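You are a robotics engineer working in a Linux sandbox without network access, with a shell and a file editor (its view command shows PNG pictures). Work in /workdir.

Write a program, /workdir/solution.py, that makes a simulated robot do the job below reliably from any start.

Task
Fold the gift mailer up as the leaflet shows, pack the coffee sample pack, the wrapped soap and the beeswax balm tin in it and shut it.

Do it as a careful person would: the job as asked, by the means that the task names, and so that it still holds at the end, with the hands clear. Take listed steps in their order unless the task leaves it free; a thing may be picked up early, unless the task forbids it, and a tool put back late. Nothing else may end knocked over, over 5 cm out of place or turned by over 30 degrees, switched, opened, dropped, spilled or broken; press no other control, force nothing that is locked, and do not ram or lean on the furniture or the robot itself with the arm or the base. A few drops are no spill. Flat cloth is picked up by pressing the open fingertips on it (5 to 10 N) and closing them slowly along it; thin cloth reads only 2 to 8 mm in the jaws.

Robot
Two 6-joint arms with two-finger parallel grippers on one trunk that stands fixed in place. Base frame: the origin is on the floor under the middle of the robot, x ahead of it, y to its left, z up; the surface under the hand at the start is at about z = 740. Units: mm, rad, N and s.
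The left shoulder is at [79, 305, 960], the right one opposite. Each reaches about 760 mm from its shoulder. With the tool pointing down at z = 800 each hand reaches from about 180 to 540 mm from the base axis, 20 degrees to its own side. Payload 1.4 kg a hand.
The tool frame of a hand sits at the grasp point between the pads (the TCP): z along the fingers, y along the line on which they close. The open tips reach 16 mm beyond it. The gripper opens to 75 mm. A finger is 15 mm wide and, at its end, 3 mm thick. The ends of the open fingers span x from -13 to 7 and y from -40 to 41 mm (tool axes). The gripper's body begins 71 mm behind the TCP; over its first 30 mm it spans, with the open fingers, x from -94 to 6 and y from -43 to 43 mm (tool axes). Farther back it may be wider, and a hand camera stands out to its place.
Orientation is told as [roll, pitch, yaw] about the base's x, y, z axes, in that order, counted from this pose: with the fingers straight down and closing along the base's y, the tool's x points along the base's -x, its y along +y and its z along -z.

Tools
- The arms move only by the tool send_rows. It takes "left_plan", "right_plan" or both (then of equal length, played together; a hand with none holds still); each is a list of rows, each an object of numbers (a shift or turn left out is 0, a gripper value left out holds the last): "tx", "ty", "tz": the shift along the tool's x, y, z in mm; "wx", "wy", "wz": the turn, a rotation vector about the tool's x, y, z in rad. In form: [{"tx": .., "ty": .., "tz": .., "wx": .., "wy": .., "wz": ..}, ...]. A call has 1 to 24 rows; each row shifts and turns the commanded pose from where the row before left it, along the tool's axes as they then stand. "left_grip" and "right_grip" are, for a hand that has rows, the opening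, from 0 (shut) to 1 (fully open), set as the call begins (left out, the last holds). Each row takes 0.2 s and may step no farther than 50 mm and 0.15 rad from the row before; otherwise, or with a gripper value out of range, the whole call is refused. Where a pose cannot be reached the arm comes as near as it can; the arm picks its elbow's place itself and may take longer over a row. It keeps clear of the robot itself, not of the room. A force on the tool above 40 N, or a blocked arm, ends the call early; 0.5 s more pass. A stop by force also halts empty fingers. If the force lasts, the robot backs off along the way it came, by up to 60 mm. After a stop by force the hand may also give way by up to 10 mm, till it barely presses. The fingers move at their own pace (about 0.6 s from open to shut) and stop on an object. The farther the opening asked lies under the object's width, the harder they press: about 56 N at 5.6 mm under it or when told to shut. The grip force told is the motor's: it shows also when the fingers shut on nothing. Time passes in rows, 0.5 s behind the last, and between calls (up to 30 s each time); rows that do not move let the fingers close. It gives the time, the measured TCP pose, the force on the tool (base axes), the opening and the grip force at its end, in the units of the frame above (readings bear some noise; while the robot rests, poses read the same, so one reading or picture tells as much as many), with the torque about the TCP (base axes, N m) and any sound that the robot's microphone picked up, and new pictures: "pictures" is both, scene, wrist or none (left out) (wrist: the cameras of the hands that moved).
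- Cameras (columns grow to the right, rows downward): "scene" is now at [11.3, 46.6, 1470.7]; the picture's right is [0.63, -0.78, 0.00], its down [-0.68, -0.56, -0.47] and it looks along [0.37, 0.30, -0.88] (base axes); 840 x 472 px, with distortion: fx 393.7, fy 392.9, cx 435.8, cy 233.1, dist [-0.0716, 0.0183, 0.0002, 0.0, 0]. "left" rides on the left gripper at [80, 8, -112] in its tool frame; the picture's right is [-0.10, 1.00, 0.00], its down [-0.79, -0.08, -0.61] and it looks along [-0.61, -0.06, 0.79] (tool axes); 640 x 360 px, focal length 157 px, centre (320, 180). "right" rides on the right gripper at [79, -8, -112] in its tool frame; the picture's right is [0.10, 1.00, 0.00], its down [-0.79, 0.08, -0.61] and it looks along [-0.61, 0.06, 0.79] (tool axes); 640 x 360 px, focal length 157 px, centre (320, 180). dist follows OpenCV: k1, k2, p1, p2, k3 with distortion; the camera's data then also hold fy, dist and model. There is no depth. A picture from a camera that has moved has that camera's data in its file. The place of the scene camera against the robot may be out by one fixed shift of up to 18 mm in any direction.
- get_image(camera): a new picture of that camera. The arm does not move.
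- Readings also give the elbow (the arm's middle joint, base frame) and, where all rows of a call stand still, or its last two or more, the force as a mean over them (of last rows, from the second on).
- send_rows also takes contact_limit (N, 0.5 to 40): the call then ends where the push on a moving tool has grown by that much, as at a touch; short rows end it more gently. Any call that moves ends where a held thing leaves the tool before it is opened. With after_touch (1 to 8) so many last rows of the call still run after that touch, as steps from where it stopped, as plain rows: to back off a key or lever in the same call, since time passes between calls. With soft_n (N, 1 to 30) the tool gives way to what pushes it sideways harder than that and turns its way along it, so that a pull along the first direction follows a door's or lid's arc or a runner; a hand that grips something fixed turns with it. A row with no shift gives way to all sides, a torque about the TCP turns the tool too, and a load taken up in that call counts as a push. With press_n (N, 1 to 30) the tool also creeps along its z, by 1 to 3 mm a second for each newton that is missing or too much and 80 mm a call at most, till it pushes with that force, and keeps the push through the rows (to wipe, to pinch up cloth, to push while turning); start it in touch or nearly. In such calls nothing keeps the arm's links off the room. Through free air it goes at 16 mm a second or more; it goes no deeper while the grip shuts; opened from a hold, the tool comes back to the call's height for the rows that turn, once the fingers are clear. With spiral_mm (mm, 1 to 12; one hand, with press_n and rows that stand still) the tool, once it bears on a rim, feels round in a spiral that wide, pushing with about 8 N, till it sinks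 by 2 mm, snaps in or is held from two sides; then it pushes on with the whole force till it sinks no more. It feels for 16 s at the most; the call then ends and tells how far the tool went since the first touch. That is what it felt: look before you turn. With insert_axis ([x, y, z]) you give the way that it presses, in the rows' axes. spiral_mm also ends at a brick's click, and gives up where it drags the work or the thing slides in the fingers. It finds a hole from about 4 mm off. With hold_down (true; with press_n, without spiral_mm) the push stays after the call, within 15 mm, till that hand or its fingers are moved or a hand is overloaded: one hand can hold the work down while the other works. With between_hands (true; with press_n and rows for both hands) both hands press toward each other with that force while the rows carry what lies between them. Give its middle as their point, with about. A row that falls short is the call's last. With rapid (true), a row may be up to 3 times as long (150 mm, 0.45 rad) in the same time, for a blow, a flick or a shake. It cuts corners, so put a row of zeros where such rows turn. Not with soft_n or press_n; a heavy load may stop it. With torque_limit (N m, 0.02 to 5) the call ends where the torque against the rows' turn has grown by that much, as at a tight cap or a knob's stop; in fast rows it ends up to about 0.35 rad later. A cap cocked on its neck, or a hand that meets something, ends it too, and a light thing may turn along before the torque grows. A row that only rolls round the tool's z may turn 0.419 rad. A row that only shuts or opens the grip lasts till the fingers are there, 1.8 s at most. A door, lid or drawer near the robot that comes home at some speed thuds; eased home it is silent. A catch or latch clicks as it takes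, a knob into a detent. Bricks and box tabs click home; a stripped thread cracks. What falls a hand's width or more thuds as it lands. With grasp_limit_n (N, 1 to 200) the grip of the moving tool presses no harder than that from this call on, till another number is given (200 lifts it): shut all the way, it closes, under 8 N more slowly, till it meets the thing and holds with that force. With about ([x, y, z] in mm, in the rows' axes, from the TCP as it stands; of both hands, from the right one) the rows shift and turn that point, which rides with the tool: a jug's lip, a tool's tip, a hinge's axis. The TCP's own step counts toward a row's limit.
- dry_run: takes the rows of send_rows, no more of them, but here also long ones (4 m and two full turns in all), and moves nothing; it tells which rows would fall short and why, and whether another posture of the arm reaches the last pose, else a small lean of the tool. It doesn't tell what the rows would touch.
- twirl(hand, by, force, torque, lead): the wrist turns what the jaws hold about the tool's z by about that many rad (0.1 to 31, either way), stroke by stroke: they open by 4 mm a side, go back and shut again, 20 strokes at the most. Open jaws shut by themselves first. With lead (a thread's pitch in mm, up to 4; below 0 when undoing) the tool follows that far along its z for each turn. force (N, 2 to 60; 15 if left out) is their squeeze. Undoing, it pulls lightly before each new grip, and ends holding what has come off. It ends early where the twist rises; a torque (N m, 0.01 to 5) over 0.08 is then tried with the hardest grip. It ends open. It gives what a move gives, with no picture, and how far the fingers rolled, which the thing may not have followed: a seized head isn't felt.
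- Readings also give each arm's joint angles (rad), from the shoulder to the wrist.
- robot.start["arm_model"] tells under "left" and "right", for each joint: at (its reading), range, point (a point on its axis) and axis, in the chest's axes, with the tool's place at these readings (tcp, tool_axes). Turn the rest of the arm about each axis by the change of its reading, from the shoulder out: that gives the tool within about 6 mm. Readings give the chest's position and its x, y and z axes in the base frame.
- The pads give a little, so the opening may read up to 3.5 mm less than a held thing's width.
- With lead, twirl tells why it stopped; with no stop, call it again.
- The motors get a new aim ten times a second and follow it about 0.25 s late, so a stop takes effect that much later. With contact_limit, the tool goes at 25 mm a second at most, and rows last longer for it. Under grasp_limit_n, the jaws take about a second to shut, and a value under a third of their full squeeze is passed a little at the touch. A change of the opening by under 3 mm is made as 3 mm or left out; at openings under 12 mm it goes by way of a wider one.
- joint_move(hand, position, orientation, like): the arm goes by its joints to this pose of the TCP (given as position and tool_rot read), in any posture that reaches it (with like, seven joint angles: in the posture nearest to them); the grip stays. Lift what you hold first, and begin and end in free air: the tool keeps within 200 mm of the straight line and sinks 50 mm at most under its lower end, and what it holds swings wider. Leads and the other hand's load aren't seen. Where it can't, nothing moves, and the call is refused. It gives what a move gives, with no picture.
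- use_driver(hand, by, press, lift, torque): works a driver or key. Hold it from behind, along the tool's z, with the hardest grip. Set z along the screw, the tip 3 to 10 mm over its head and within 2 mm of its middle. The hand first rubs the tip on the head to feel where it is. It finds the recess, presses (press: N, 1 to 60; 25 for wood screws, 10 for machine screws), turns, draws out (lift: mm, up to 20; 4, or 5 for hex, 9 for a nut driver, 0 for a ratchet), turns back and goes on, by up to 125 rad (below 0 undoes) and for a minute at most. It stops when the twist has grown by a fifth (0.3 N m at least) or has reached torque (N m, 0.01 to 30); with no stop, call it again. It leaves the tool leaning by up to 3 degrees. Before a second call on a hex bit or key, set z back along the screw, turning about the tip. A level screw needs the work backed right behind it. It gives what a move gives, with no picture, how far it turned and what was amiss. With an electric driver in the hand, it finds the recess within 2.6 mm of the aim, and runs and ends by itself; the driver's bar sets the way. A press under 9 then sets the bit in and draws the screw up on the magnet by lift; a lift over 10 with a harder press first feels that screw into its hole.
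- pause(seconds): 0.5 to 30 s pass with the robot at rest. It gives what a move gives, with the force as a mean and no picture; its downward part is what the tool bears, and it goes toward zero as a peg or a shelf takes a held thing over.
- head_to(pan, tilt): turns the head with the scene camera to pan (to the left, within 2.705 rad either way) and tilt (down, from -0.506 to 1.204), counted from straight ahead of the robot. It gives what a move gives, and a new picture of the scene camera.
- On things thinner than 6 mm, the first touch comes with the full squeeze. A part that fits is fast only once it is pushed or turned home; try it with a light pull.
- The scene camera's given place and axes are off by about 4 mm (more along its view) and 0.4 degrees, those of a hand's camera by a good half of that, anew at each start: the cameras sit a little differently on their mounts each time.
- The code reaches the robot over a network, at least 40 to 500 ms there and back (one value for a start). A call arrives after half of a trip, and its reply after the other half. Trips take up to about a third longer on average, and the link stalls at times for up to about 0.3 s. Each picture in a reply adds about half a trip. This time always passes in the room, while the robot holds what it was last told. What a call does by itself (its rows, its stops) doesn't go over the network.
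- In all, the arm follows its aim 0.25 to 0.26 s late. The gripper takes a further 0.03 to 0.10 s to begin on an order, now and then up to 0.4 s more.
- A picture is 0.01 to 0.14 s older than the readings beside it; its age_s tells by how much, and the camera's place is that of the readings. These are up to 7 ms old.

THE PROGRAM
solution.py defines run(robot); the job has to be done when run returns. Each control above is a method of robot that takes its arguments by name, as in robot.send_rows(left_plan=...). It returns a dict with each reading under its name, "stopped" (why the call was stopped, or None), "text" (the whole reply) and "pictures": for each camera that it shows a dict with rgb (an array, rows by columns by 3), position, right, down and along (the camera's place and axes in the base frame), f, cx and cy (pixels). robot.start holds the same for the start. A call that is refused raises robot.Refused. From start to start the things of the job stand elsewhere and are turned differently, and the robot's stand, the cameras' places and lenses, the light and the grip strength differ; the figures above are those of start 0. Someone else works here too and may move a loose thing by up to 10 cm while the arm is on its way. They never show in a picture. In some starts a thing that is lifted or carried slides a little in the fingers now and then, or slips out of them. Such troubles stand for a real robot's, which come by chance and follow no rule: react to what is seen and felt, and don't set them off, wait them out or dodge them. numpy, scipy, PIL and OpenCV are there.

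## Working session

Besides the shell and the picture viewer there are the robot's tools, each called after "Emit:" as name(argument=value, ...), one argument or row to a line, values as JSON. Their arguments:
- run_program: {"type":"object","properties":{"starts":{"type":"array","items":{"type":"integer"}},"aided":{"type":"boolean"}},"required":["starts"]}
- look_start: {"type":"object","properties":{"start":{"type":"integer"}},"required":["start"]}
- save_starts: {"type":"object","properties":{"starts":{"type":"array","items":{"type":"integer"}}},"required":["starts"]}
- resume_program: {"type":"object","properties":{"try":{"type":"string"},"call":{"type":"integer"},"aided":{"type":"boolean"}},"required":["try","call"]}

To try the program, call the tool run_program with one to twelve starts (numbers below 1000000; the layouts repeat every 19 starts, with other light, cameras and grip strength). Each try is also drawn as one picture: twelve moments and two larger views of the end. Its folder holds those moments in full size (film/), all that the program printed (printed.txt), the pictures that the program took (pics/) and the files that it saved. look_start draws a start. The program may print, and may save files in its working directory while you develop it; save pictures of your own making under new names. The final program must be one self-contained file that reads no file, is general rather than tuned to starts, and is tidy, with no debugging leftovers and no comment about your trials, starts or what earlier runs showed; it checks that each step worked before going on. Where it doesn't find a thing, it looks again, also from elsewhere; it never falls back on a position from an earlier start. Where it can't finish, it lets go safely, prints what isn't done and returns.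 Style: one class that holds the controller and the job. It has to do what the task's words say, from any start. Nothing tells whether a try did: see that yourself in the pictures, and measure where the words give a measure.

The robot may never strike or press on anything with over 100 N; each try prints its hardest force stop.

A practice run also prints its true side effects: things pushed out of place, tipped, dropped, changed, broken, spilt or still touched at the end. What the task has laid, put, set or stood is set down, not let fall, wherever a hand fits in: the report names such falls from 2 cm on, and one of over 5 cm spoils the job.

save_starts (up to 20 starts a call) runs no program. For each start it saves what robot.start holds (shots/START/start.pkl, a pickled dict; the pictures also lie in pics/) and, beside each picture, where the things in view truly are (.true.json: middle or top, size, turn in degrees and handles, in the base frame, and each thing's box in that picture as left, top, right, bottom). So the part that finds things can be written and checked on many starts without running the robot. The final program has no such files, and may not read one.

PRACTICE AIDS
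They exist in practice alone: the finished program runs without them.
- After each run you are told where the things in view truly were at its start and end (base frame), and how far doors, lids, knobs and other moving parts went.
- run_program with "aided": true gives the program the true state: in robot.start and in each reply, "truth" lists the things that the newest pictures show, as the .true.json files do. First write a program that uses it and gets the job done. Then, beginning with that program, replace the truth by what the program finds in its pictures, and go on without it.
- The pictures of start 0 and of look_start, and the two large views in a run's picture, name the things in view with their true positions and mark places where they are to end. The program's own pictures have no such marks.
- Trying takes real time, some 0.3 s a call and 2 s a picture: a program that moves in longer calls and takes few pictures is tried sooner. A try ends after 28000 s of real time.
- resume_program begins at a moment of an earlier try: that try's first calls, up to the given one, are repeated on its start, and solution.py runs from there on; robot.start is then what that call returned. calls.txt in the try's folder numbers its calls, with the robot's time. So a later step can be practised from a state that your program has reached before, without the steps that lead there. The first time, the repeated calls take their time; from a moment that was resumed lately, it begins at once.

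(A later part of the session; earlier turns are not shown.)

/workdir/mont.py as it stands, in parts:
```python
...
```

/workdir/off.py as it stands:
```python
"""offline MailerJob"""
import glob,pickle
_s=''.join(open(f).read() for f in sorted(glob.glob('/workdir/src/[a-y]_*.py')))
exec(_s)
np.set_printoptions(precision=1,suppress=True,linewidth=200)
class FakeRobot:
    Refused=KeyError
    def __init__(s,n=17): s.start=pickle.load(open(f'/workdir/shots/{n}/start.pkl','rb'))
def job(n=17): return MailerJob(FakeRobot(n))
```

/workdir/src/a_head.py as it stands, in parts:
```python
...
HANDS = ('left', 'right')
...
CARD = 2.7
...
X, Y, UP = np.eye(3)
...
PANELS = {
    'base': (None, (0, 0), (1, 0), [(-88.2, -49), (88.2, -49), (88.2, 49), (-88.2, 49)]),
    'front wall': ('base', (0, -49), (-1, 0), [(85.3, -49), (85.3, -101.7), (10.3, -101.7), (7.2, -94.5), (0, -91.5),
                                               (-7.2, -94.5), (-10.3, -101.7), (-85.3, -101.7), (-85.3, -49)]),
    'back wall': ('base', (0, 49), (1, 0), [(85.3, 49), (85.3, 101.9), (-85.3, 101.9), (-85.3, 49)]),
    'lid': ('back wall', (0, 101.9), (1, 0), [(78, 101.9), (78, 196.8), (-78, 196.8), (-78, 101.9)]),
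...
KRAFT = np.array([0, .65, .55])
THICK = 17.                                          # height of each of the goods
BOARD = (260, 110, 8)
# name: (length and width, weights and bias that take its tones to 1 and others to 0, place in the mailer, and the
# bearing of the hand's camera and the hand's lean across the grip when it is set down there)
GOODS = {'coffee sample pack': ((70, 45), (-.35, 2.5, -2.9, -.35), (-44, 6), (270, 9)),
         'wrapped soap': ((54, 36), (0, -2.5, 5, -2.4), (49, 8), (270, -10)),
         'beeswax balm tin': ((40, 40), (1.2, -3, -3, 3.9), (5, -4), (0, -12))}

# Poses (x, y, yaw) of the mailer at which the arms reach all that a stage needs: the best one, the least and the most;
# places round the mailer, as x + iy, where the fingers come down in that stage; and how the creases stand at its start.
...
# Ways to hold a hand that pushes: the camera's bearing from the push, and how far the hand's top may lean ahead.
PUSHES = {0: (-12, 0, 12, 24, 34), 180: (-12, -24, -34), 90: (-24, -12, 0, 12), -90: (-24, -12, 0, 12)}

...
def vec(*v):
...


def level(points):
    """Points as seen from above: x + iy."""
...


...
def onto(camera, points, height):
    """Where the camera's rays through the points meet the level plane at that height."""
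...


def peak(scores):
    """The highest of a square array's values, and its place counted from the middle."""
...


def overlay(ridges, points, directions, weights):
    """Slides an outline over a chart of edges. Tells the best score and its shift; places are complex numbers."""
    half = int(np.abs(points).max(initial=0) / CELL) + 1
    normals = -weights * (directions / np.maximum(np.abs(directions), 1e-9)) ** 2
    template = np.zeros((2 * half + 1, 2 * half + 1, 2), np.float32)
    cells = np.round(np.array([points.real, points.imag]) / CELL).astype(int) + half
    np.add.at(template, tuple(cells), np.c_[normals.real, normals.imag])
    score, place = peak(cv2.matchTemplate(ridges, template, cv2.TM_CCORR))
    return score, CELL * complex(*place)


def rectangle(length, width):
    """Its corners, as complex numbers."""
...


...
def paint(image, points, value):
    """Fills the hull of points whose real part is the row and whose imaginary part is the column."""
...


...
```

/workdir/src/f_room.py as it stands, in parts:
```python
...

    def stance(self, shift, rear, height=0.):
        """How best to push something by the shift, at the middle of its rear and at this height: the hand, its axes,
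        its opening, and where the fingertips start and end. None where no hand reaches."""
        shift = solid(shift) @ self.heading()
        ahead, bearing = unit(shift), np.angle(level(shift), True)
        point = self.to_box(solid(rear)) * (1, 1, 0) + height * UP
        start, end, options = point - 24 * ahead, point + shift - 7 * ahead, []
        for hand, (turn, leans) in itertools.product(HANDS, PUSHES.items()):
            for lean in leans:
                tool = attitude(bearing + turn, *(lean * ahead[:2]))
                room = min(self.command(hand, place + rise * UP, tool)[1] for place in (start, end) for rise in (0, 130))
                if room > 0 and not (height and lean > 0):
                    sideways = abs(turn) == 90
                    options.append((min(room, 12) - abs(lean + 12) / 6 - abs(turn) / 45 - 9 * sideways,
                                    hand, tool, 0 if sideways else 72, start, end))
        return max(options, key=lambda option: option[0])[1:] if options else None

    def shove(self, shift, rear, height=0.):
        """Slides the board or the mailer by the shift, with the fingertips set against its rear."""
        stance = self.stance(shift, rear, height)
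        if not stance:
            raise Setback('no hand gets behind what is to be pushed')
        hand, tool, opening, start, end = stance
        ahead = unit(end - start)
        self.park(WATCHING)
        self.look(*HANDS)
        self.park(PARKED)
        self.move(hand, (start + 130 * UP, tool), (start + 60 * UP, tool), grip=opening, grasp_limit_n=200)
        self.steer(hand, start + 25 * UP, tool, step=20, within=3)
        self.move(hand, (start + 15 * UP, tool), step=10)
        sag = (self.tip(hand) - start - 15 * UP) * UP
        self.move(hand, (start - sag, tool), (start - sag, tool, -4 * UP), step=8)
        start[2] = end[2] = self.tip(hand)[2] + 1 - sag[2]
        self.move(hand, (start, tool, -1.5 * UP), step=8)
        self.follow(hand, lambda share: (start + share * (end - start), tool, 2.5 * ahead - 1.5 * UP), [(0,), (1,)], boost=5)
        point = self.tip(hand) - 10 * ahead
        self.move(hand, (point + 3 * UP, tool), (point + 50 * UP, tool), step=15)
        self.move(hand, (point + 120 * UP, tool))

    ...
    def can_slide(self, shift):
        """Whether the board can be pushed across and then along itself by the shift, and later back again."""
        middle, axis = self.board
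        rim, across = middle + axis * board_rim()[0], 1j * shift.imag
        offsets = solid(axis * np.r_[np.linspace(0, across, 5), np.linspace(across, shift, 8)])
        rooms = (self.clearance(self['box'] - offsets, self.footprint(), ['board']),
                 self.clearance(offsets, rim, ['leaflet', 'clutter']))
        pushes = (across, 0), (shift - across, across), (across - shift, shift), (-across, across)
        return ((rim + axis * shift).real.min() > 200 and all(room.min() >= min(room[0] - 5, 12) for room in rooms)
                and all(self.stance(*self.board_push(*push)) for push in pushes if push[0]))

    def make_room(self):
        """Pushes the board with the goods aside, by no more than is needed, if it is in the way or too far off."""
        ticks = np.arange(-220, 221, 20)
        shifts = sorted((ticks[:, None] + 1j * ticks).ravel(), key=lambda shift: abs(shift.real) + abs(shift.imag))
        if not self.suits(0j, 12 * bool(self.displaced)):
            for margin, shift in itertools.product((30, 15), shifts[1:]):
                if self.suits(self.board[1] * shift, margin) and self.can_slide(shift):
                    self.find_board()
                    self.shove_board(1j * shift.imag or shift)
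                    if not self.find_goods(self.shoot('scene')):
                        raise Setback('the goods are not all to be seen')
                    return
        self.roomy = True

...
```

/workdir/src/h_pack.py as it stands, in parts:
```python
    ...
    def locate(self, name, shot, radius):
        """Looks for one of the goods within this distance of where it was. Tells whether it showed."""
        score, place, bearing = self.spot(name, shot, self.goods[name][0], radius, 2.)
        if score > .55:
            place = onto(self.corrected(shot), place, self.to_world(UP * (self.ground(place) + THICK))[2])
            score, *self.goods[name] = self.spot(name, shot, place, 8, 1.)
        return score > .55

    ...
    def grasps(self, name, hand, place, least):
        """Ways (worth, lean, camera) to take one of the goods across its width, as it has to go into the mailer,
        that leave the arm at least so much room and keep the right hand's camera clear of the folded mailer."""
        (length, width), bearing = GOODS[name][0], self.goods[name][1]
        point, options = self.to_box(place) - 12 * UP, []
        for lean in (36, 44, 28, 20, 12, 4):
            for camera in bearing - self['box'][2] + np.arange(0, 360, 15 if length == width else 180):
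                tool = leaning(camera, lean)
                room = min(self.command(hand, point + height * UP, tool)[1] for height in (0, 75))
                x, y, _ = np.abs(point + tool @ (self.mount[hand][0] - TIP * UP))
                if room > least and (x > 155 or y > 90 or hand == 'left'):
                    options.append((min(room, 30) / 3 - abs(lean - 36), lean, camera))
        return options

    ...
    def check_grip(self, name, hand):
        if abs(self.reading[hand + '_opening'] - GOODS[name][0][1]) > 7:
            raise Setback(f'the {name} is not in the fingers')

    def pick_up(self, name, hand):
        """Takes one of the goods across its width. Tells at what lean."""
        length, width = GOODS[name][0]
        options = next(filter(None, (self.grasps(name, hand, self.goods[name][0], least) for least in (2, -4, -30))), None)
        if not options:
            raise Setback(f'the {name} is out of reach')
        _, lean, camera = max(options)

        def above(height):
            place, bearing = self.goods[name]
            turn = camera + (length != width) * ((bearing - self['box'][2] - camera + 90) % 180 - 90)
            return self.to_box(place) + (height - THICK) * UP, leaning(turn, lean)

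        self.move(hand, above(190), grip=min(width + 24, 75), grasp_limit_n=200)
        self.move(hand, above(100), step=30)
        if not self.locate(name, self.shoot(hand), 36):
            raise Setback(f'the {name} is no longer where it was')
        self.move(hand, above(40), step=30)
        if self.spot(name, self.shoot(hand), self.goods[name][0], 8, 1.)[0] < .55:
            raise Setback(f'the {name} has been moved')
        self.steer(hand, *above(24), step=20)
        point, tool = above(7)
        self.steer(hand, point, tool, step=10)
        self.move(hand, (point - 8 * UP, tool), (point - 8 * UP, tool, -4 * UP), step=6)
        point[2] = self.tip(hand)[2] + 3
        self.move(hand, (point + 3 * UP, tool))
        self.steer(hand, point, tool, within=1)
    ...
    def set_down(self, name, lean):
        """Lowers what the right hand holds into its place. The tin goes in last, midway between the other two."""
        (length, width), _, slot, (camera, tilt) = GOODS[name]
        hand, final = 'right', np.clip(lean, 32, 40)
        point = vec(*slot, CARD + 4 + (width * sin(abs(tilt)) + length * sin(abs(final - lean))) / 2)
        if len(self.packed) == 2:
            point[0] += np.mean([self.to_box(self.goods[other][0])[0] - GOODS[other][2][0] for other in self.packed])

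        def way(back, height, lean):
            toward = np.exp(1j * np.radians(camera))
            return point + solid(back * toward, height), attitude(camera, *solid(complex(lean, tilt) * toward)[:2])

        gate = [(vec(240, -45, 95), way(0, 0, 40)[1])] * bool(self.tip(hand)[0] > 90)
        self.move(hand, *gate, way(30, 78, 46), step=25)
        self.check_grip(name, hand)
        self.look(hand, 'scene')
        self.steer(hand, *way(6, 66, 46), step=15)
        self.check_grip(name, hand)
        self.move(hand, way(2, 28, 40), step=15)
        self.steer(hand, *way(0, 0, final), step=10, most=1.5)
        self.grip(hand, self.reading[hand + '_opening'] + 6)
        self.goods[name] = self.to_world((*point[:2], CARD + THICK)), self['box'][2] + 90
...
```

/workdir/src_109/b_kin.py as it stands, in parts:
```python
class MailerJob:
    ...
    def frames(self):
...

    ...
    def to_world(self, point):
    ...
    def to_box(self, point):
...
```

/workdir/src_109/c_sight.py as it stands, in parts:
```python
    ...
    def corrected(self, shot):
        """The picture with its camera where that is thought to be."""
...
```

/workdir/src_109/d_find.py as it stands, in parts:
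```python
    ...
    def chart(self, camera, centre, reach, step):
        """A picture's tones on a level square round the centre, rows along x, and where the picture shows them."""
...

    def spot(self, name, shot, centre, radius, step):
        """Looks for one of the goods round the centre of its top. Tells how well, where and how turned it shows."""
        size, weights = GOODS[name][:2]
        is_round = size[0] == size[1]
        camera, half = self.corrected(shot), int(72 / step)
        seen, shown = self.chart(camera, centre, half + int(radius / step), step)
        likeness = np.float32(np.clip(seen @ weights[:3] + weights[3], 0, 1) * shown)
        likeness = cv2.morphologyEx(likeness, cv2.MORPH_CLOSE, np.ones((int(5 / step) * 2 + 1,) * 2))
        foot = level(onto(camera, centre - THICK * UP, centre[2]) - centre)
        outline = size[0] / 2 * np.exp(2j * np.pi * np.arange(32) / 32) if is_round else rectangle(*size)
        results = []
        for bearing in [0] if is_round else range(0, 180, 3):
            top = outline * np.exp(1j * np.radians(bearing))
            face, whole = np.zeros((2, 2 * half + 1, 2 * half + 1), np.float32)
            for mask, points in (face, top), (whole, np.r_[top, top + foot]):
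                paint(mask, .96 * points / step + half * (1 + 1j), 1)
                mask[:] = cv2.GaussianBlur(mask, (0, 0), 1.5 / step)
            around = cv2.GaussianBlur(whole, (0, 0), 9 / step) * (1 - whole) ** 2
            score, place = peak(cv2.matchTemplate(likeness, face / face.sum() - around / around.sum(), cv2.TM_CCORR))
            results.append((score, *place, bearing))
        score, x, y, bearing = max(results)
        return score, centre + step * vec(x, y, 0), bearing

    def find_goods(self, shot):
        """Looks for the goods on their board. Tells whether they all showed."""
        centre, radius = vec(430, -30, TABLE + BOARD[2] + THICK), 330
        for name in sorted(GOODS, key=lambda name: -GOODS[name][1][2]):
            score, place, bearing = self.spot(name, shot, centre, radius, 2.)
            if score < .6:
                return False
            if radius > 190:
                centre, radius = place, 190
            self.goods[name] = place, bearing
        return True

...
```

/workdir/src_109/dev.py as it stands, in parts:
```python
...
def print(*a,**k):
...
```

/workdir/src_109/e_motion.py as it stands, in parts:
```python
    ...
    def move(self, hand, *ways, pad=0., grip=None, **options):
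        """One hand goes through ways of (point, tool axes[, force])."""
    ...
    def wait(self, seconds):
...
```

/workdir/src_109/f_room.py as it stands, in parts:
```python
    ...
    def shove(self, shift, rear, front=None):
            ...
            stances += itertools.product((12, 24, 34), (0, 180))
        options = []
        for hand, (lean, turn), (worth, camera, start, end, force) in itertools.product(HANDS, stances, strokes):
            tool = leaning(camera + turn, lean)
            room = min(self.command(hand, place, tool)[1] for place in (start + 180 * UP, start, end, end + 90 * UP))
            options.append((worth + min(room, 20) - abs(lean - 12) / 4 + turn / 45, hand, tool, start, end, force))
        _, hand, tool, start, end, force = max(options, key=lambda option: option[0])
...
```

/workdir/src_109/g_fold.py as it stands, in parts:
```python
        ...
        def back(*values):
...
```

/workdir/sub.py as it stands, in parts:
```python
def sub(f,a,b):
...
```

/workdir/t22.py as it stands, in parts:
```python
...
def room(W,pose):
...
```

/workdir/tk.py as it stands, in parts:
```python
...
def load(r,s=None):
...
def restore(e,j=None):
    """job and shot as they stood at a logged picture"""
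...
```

```bash
cd /workdir && python - <<'E'
from sub import sub
sub('src/a_head.py',"90: (-24, -12, 0, 12), -90: (-24, -12, 0, 12)}","90: (-24, -12, 0, 12, 20), -90: (-24, -12, 0, 12, 20)}")
sub('src/f_room.py','''    def stance(self, shift, rear, height=0.):
        """How best to push something by the shift, at the middle of its rear and at this height: the hand, its axes,
        its opening, and where the fingertips start and end. None where no hand reaches."""''','''    def stance(self, shift, rear, height=0., least=4.):
        """How best to push something by the shift, at the middle of its rear and at this height: the hand, its axes,
        its opening, and where the fingertips start and end. None where no arm is left with the least room."""''')
sub('src/f_room.py','''        start, end, options = point - 24 * ahead, point + shift - 7 * ahead, []
        for hand, (turn, leans) in itertools.product(HANDS, PUSHES.items()):
            for lean in leans:''','''        options = []
        for hand, (turn, leans) in itertools.product(HANDS, PUSHES.items()):
            sideways = abs(turn) == 90
            start, end = point - (24 - 5 * sideways) * ahead, point + shift - (7 - 4 * sideways) * ahead
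            for lean in leans:''')
sub('src/f_room.py','''                if room > 0 and not (height and lean > 0):
                    sideways = abs(turn) == 90
                    options.append((min(room, 12) - abs(lean + 12) / 6 - abs(turn) / 45 - 9 * sideways,''','''                if room > least and not (height and lean > 0):
                    options.append((min(room, 12) - abs(lean + 12) / 6 - abs(turn) / 45 - 9 * sideways,''')
sub('src/f_room.py',"stance = self.stance(shift, rear, height)","stance = self.stance(shift, rear, height) or self.stance(shift, rear, height, -8)")
sub('src/f_room.py',"        pushes = (across, 0), (shift - across, across), (across - shift, shift), (-across, across)\n","""        back = -self.displaced / axis - shift
        pushes = (across, 0), (shift - across, across), (back.real, shift), (1j * back.imag, shift + back.real)
""")
sub('src/f_room.py',"for push in pushes if push[0]))","for push in pushes if abs(push[0]) > 14))")
sub('src/f_room.py',"for margin, shift in itertools.product((30, 15), shifts[1:]):","for margin, shift in itertools.product((30, 15, 5), shifts[1:]):")

s=open('src/d_find.py').read()
a=s.index('    def spot(self');b=s.index('    def find_goods')
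s=s[:a]+'''    def spot(self, name, shot, centre, radius, step):
        """Looks for one of the goods round the centre of its top, lit or in shade. Tells how well, where and how
        turned it shows."""
        size, weights = GOODS[name][:2]
        is_round = size[0] == size[1]
        camera, half = self.corrected(shot), int(72 / step)
        reach = half + int(radius / step)
        seen, shown = self.chart(camera, centre, reach, step)
        for panel, (turn, shift) in self.frames().items():
            corners = self.to_world(np.array(PANELS[panel][3]) @ turn[:, :2].T + shift)
            if shot['name'] == 'scene' and corners[:, 2].max() > centre[2] + 5:
                corners[:, 2] = np.maximum(corners[:, 2], centre[2])
                paint(shown, level(onto(camera, corners, centre[2]) - centre) / step + reach * (1 + 1j), 0)
        likenesses = {lift: cv2.morphologyEx(np.float32(np.clip(seen @ weights[:3] + weights[3] + lift, 0, 1) * shown),
                                             cv2.MORPH_CLOSE, np.ones((int(5 / step) * 2 + 1,) * 2)) for lift in LIFTS}
        foot = level(onto(camera, centre - THICK * UP, centre[2]) - centre)
        outline = size[0] / 2 * np.exp(2j * np.pi * np.arange(32) / 32) if is_round else rectangle(*size)
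        results = []
        for bearing in [0] if is_round else range(0, 180, 3):
            top = outline * np.exp(1j * np.radians(bearing))
            face, whole = np.zeros((2, 2 * half + 1, 2 * half + 1), np.float32)
            for mask, points in (face, top), (whole, np.r_[top, top + foot]):
                paint(mask, .96 * points / step + half * (1 + 1j), 1)
                mask[:] = cv2.GaussianBlur(mask, (0, 0), 1.5 / step)
            around = cv2.GaussianBlur(whole, (0, 0), 9 / step) * (1 - whole) ** 2
            for lift, likeness in likenesses.items():
                score, place = peak(cv2.matchTemplate(likeness, face / face.sum() - around / around.sum(), cv2.TM_CCORR))
                results.append((score - .08 * abs(lift), *place, bearing))
        score, x, y, bearing = max(results)
        return score, centre + step * vec(x, y, 0), bearing

'''+s[b:]
open('src/d_find.py','w').write(s)
sub('src/a_head.py',"THICK = 17. ","LIFTS = (0, .6, 1.2, -.6)                            # changes of bias that allow for shade and glare\nTHICK = 17. ")
sub('src/h_pack.py','''        self.move(hand, above(100), step=30)
''','''        self.move(hand, above(100), step=20)
        self.wait(1.5)
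''')
sub('src/h_pack.py','''        self.move(hand, above(40), step=30)
''','''        self.move(hand, above(40), step=20)
        self.wait(1)
''')
E
cat > t54.py <<'E'
from tk import *
R={n:[] for n in GOODS};F={n:[] for n in GOODS};t0=time.time()
for r,ss in (('110',(11,19,37)),('109',(4,6,19)),('102',(7,9,10,12,13,14)),('104',(0,17,3)),('108',(18,2,8,4,6)),('095',(1,16,5))):
  for s in ss:
    L=load(r,s);j=job(s%19);seen=set()
    for e in L:
        if not e['stage'].startswith('pack the'): continue
        name=e['stage'][9:];rd=e['reading']
        if name not in e['truth'] or e['name']!='scene' or e['truth'][name]['centre'][2]>758 or rd['right_position'][1]>-480: continue
        c=vec(*e['truth'][name]['centre'])+(0,0,8.5)
        if (name,round(c[2])) in seen: continue
        seen.add((name,round(c[2])))
        j,sh=restore(e,j);b=next(x for x in L[::-1] if x['n']<=e['n'] and x['box'] is not None);c[:2]+=(j['box']-b['box'])[:2]
        sc,p,_=j.spot(name,sh,c,14,2.);R[name].append((round(sc,2),round(np.linalg.norm(p-c))))
        s2,p2,_=j.spot(name,sh,c+(40,30,0),400,2.)
        if np.linalg.norm(p2-c)>15: print('false',r,s,name,round(sc,2),round(s2,2),j.to_box(p2).round(),p2.round())
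for n,v in R.items(): v=np.array(v);print(n,len(v),np.sort(v[:,0])[:8],np.median(v[:,0]),np.sort(v[:,1])[-6:])
print(time.time()-t0)
E
python t54.py; python t47.py | grep -v "True \[\] \['l\?r', 'l\?r', 'l\?r'\]"
```

```text
coffee sample pack 46 [0.6 0.6 0.7 0.7 0.7 0.7 0.7 0.7] 0.7899999916553497 [ 6.  6.  8.  8. 10. 10.]
wrapped soap 46 [0.8 0.8 0.8 0.8 0.8 0.8 0.9 0.9] 0.8700000047683716 [6. 6. 6. 8. 8. 8.]
beeswax balm tin 45 [0.7 0.7 0.8 0.8 0.8 0.8 0.8 0.9] 0.8899999856948853 [ 6.  6.  7.  8.  9. 13.]
38.55445313453674
109 19 False [((-140+100j), 15)] ['lr', 'lr', 'lr'] 15.1
     left 72 [502.  15.] [388.  -9.] z [0.4, 0.08, -0.91] x [-0.9, -0.18, -0.41]
     left 72 [296. 130.] [328. -24.] z [0.04, -0.2, -0.98] x [-0.19, 0.96, -0.21]
     right 72 [ 385. -309.] [ 354. -155.] z [-0.04, 0.2, -0.98] x [-0.19, 0.96, 0.21]
     left 0 [254. -36.] [368. -13.] z [0.0, 0.0, -1.0] x [-0.2, 0.98, 0.0]
109 11 True [] ['r', 'l', 'lr'] 0.3
104 0 False [((-180+120j), 30)] ['lr', 'r', 'lr'] 5.4
     left 72 [525.  30.] [391.   1.] z [0.4, 0.09, -0.91] x [-0.89, -0.19, -0.41]
     left 72 [298. 138.] [340. -54.] z [0.04, -0.2, -0.98] x [-0.21, 0.96, -0.21]
     right 72 [ 401. -339.] [ 360. -146.] z [-0.04, 0.2, -0.98] x [-0.21, 0.96, 0.21]
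     left 0 [258. -28.] [391.   1.] z [0.0, 0.0, -1.0] x [-0.21, 0.98, 0.0]
108 11 True [] ['r', 'l', 'lr'] 0.3
108 18 False [((-120-60j), 30)] ['lr', 'lr', 'lr'] 1.2
     right 0 [261. -23.] [329. -58.] z [0.0, 0.0, -1.0] x [-0.46, -0.89, 0.0]
     left 72 [451.  52.] [388. -70.] z [-0.1, -0.18, -0.98] x [-0.45, -0.87, 0.21]
     right 72 [ 254. -328.] [ 317. -206.] z [0.1, 0.18, -0.98] x [-0.45, -0.87, -0.21]
     right 72 [ 450. -121.] [382. -86.] z [0.0, 0.0, -1.0] x [-0.89, 0.46, 0.0]
```

```bash
cd /workdir && cat > t55.py <<'E'
from tk import *
R={n:[] for n in GOODS};F={n:[] for n in GOODS};t0=time.time()
for r,ss in (('110',(11,19,37)),('109',(4,6,19)),('102',(7,9,10,12,13,14)),('104',(0,17,3)),('108',(18,2,8,4,6)),('095',(1,16,5))):
  for s in ss:
    L=load(r,s);j=job(s%19);seen=set()
    for e in L:
        if not e['stage'].startswith('pack the'): continue
        name=e['stage'][9:];rd=e['reading']
        if name not in e['truth'] or e['name']!='scene' or e['truth'][name]['centre'][2]>758 or rd['right_position'][1]>-480: continue
        c=vec(*e['truth'][name]['centre'])
        if (name,round(c[2])) in seen: continue
        seen.add((name,round(c[2])))
        j,sh=restore(e,j)
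        (R if c[2]<754 else F)[name].append(j.spot(name,sh,j.to_world((*GOODS[name][2],CARD+THICK)),30,2.)[0])
for n in R: print(n,'present',np.round(np.sort(R[n])[:6],2).tolist(),'absent',np.round(np.sort(F[n])[-6:],2).tolist())
E
python t55.py | sed 's/\([0-9]\.[0-9][0-9]\)[0-9]*/\1/g'
```

```text
coffee sample pack present [0.62, 0.64, 0.67, 0.67, 0.68, 0.68] absent [0.51, 0.51, 0.51, 0.51, 0.52, 0.54]
wrapped soap present [0.54, 0.82, 0.83, 0.83, 0.85, 0.85] absent [0.46, 0.46, 0.47, 0.49, 0.5, 0.51]
beeswax balm tin present [0.74, 0.77, 0.80, 0.83, 0.85, 0.86] absent [0.41, 0.41, 0.43, 0.46, 0.46, 0.49]
```

```bash
cd /workdir && python - <<'E'
from sub import sub
sub('src/d_find.py','''            for lift, likeness in likenesses.items():
                score, place = peak(cv2.matchTemplate(likeness, face / face.sum() - around / around.sum(), cv2.TM_CCORR))
''','''            in_view = np.maximum(mean_under(np.float32(shown), around), .3)
            for lift, likeness in likenesses.items():
                score, place = peak(mean_under(likeness, face) - mean_under(likeness, around) / in_view)
''')
sub('src/a_head.py','''def overlay(''','''def mean_under(image, mask):
    """The image's mean under the mask, for each place of the mask."""
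    return cv2.matchTemplate(image, mask / mask.sum(), cv2.TM_CCORR)


def overlay(''')
E
sed -i "s/(R if c\[2\]<754 else F)\[name\].append(\(.*\))$/v=\1;(R if c[2]<754 else F)[name].append(v);(c[2]<754 and v<.62) and print(r,s,e['n'],name,v,j.to_box(c).round())/" t55.py
python t55.py | sed 's/\([0-9]\.[0-9][0-9]\)[0-9]*/\1/g'; python t54.py
```

```text
110 11 430 wrapped soap 0.37 [ 288. -100.    7.]
110 19 515 coffee sample pack 0.61 [-43.   9.  11.]
102 9 393 coffee sample pack 0.58 [-40.  12.  10.]
102 12 398 coffee sample pack 0.59 [-33.  16.  11.]
102 14 377 coffee sample pack 0.61 [-35.  22.   9.]
108 8 419 coffee sample pack 0.61 [-46.  14.  11.]
095 5 344 coffee sample pack 0.56 [-48.   1.  10.]
coffee sample pack present [0.56, 0.57, 0.58, 0.61, 0.61, 0.62] absent [0.12, 0.12, 0.12, 0.12, 0.12, 0.12]
wrapped soap present [0.37, 0.81, 0.81, 0.81, 0.81, 0.81] absent [0.31, 0.33, 0.33, 0.33, 0.37, 0.37]
beeswax balm tin present [0.73, 0.75, 0.80, 0.82, 0.85, 0.85] absent [0.37, 0.38, 0.40, 0.41, 0.43, 0.44]
coffee sample pack 46 [0.6 0.6 0.6 0.6 0.6 0.6 0.6 0.6] 0.7600000202655792 [ 7.  8.  8.  8. 10. 10.]
wrapped soap 46 [0.8 0.8 0.8 0.8 0.8 0.8 0.8 0.8] 0.8500000238418579 [6. 6. 6. 8. 8. 8.]
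beeswax balm tin 45 [0.7 0.7 0.8 0.8 0.8 0.8 0.8 0.9] 0.8799999952316284 [ 6.  6.  7.  8.  9. 13.]
73.65291023254395
```

```bash
cd /workdir && grep -n "GOODS\[\|\.55\|score < \.6" src/*.py | cut -c1-190; python - <<'E'
from sub import sub
s=open('src/a_head.py').read()
a=s.index("# name: (length and width, weights and bias");b=s.index("# Poses (x, y, yaw) of the mailer")
s=s[:a]+'''# Length and width; weights and bias that take its tones to 1 and others to 0; the score from which it counts as seen;
# its place in the mailer; and the bearing of the hand's camera and the hand's lean across the grip as it is set down.
Good = collections.namedtuple('Good', 'size colour sure slot camera tilt')
GOODS = {'coffee sample pack': Good((70, 45), (-.35, 2.5, -2.9, -.35), .42, (-44, 6), 270, 9),
         'wrapped soap': Good((54, 36), (0, -2.5, 5, -2.4), .55, (49, 8), 270, -10),
         'beeswax balm tin': Good((40, 40), (1.2, -3, -3, 3.9), .55, (5, -4), 0, -12)}

'''+s[b:]
open('src/a_head.py','w').write(s)
sub('src/d_find.py',"size, weights = GOODS[name][:2]","size, weights = GOODS[name].size, GOODS[name].colour")
sub('src/d_find.py',"-GOODS[name][1][2]","-GOODS[name].colour[2]")
sub('src/d_find.py',"if score < .6:\n                return False","if score < GOODS[name].sure + .05:\n                return False")
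sub('src/h_pack.py',"        if score > .55:","        if score > GOODS[name].sure:")
sub('src/h_pack.py',"return score > .55","return score > GOODS[name].sure")
sub('src/h_pack.py',"[0] < .55:","[0] < GOODS[name].sure:")
sub('src/h_pack.py',"(length, width), bearing = GOODS[name][0], ","(length, width), bearing = GOODS[name].size, ")
sub('src/h_pack.py',"GOODS[name][0][1]","GOODS[name].size[1]")
sub('src/h_pack.py',"length, width = GOODS[name][0]\n","length, width = GOODS[name].size\n")
sub('src/h_pack.py',"(length, width), _, slot, (camera, tilt) = GOODS[name]","(length, width), _, _, slot, camera, tilt = GOODS[name]")
sub('src/h_pack.py',"GOODS[other][2][0]","GOODS[other].slot[0]")
E
grep -n "GOODS\[[a-z]*\]\[" src/*.py; sed -i 's/GOODS\[name\]\[2\]/GOODS[name].slot/' t55.py; cat y/base.py y/main.py > y/run.py; python mk.py y/run.py 99; grep "^== checkpoint" runs/110_start19/dev.txt | cut -c1-30 | tail -8 | xargs;  grep -B1 -A1 "^== checkpoint 47\|^== checkpoint 48" runs/110_start11/dev.txt | cut -c1-60
```

```text
src/a_head.py:48:KRAFT = np.array([0, .65, .55])
src/d_find.py:111:        size, weights = GOODS[name][:2]
src/d_find.py:143:        for name in sorted(GOODS, key=lambda name: -GOODS[name][1][2]):
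src/d_find.py:145:            if score < .6:
src/h_pack.py:15:        if score > .55:
src/h_pack.py:18:        return score > .55
src/h_pack.py:40:        (length, width), bearing = GOODS[name][0], self.goods[name][1]
src/h_pack.py:60:        if abs(self.reading[hand + '_opening'] - GOODS[name][0][1]) > 7:
src/h_pack.py:65:        length, width = GOODS[name][0]
src/h_pack.py:83:        if self.spot(name, self.shoot(hand), self.goods[name][0], 8, 1.)[0] < .55:
src/h_pack.py:123:        (length, width), _, slot, (camera, tilt) = GOODS[name]
src/h_pack.py:127:            point[0] += np.mean([self.to_box(self.goods[other][0])[0] - GOODS[other][2][0] for other in self.packed])
== checkpoint 702 702 box [396 == checkpoint 760 760 fw=89 l == checkpoint 793 793 fw=89 l == checkpoint 814 814 fw=89 l == checkpoint 858 858 fw=89 l == checkpoint 864 864 fw=89 l == checkpoint 870 870 fw=89 l == checkpoint 876 876 fw=89 l
 survey 478 0.98 box [415. 126. -87.] err [-6.3 -2.1 -0.3] f
== checkpoint 478 478 box [415. 126. -87.] err [-6.3 -2.1 -0
-- pack the beeswax balm tin
--
 survey 489 0.98 box [415. 126. -87.] err [-6.2 -2.4 -0.4] f
== checkpoint 489 489 box [415. 126. -87.] err [-6.2 -2.4 -0
-- pack the beeswax balm tin
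```

```bash
cd /workdir; for d in runs/109_* runs/110_*; do echo $d $(stat -c %y $d/dev.txt | cut -c12-19) $(stat -c %y $d/film.png | cut -c12-19); done
```

```text
runs/109_start11 05:08:52 00:00:00
runs/109_start19 05:55:19 00:00:00
runs/109_start4 05:37:14 00:00:00
runs/109_start6 05:37:38 00:00:00
runs/110_start11 07:31:34 00:00:00
runs/110_start19 07:55:52 00:00:00
runs/110_start37 07:43:33 00:00:00
```

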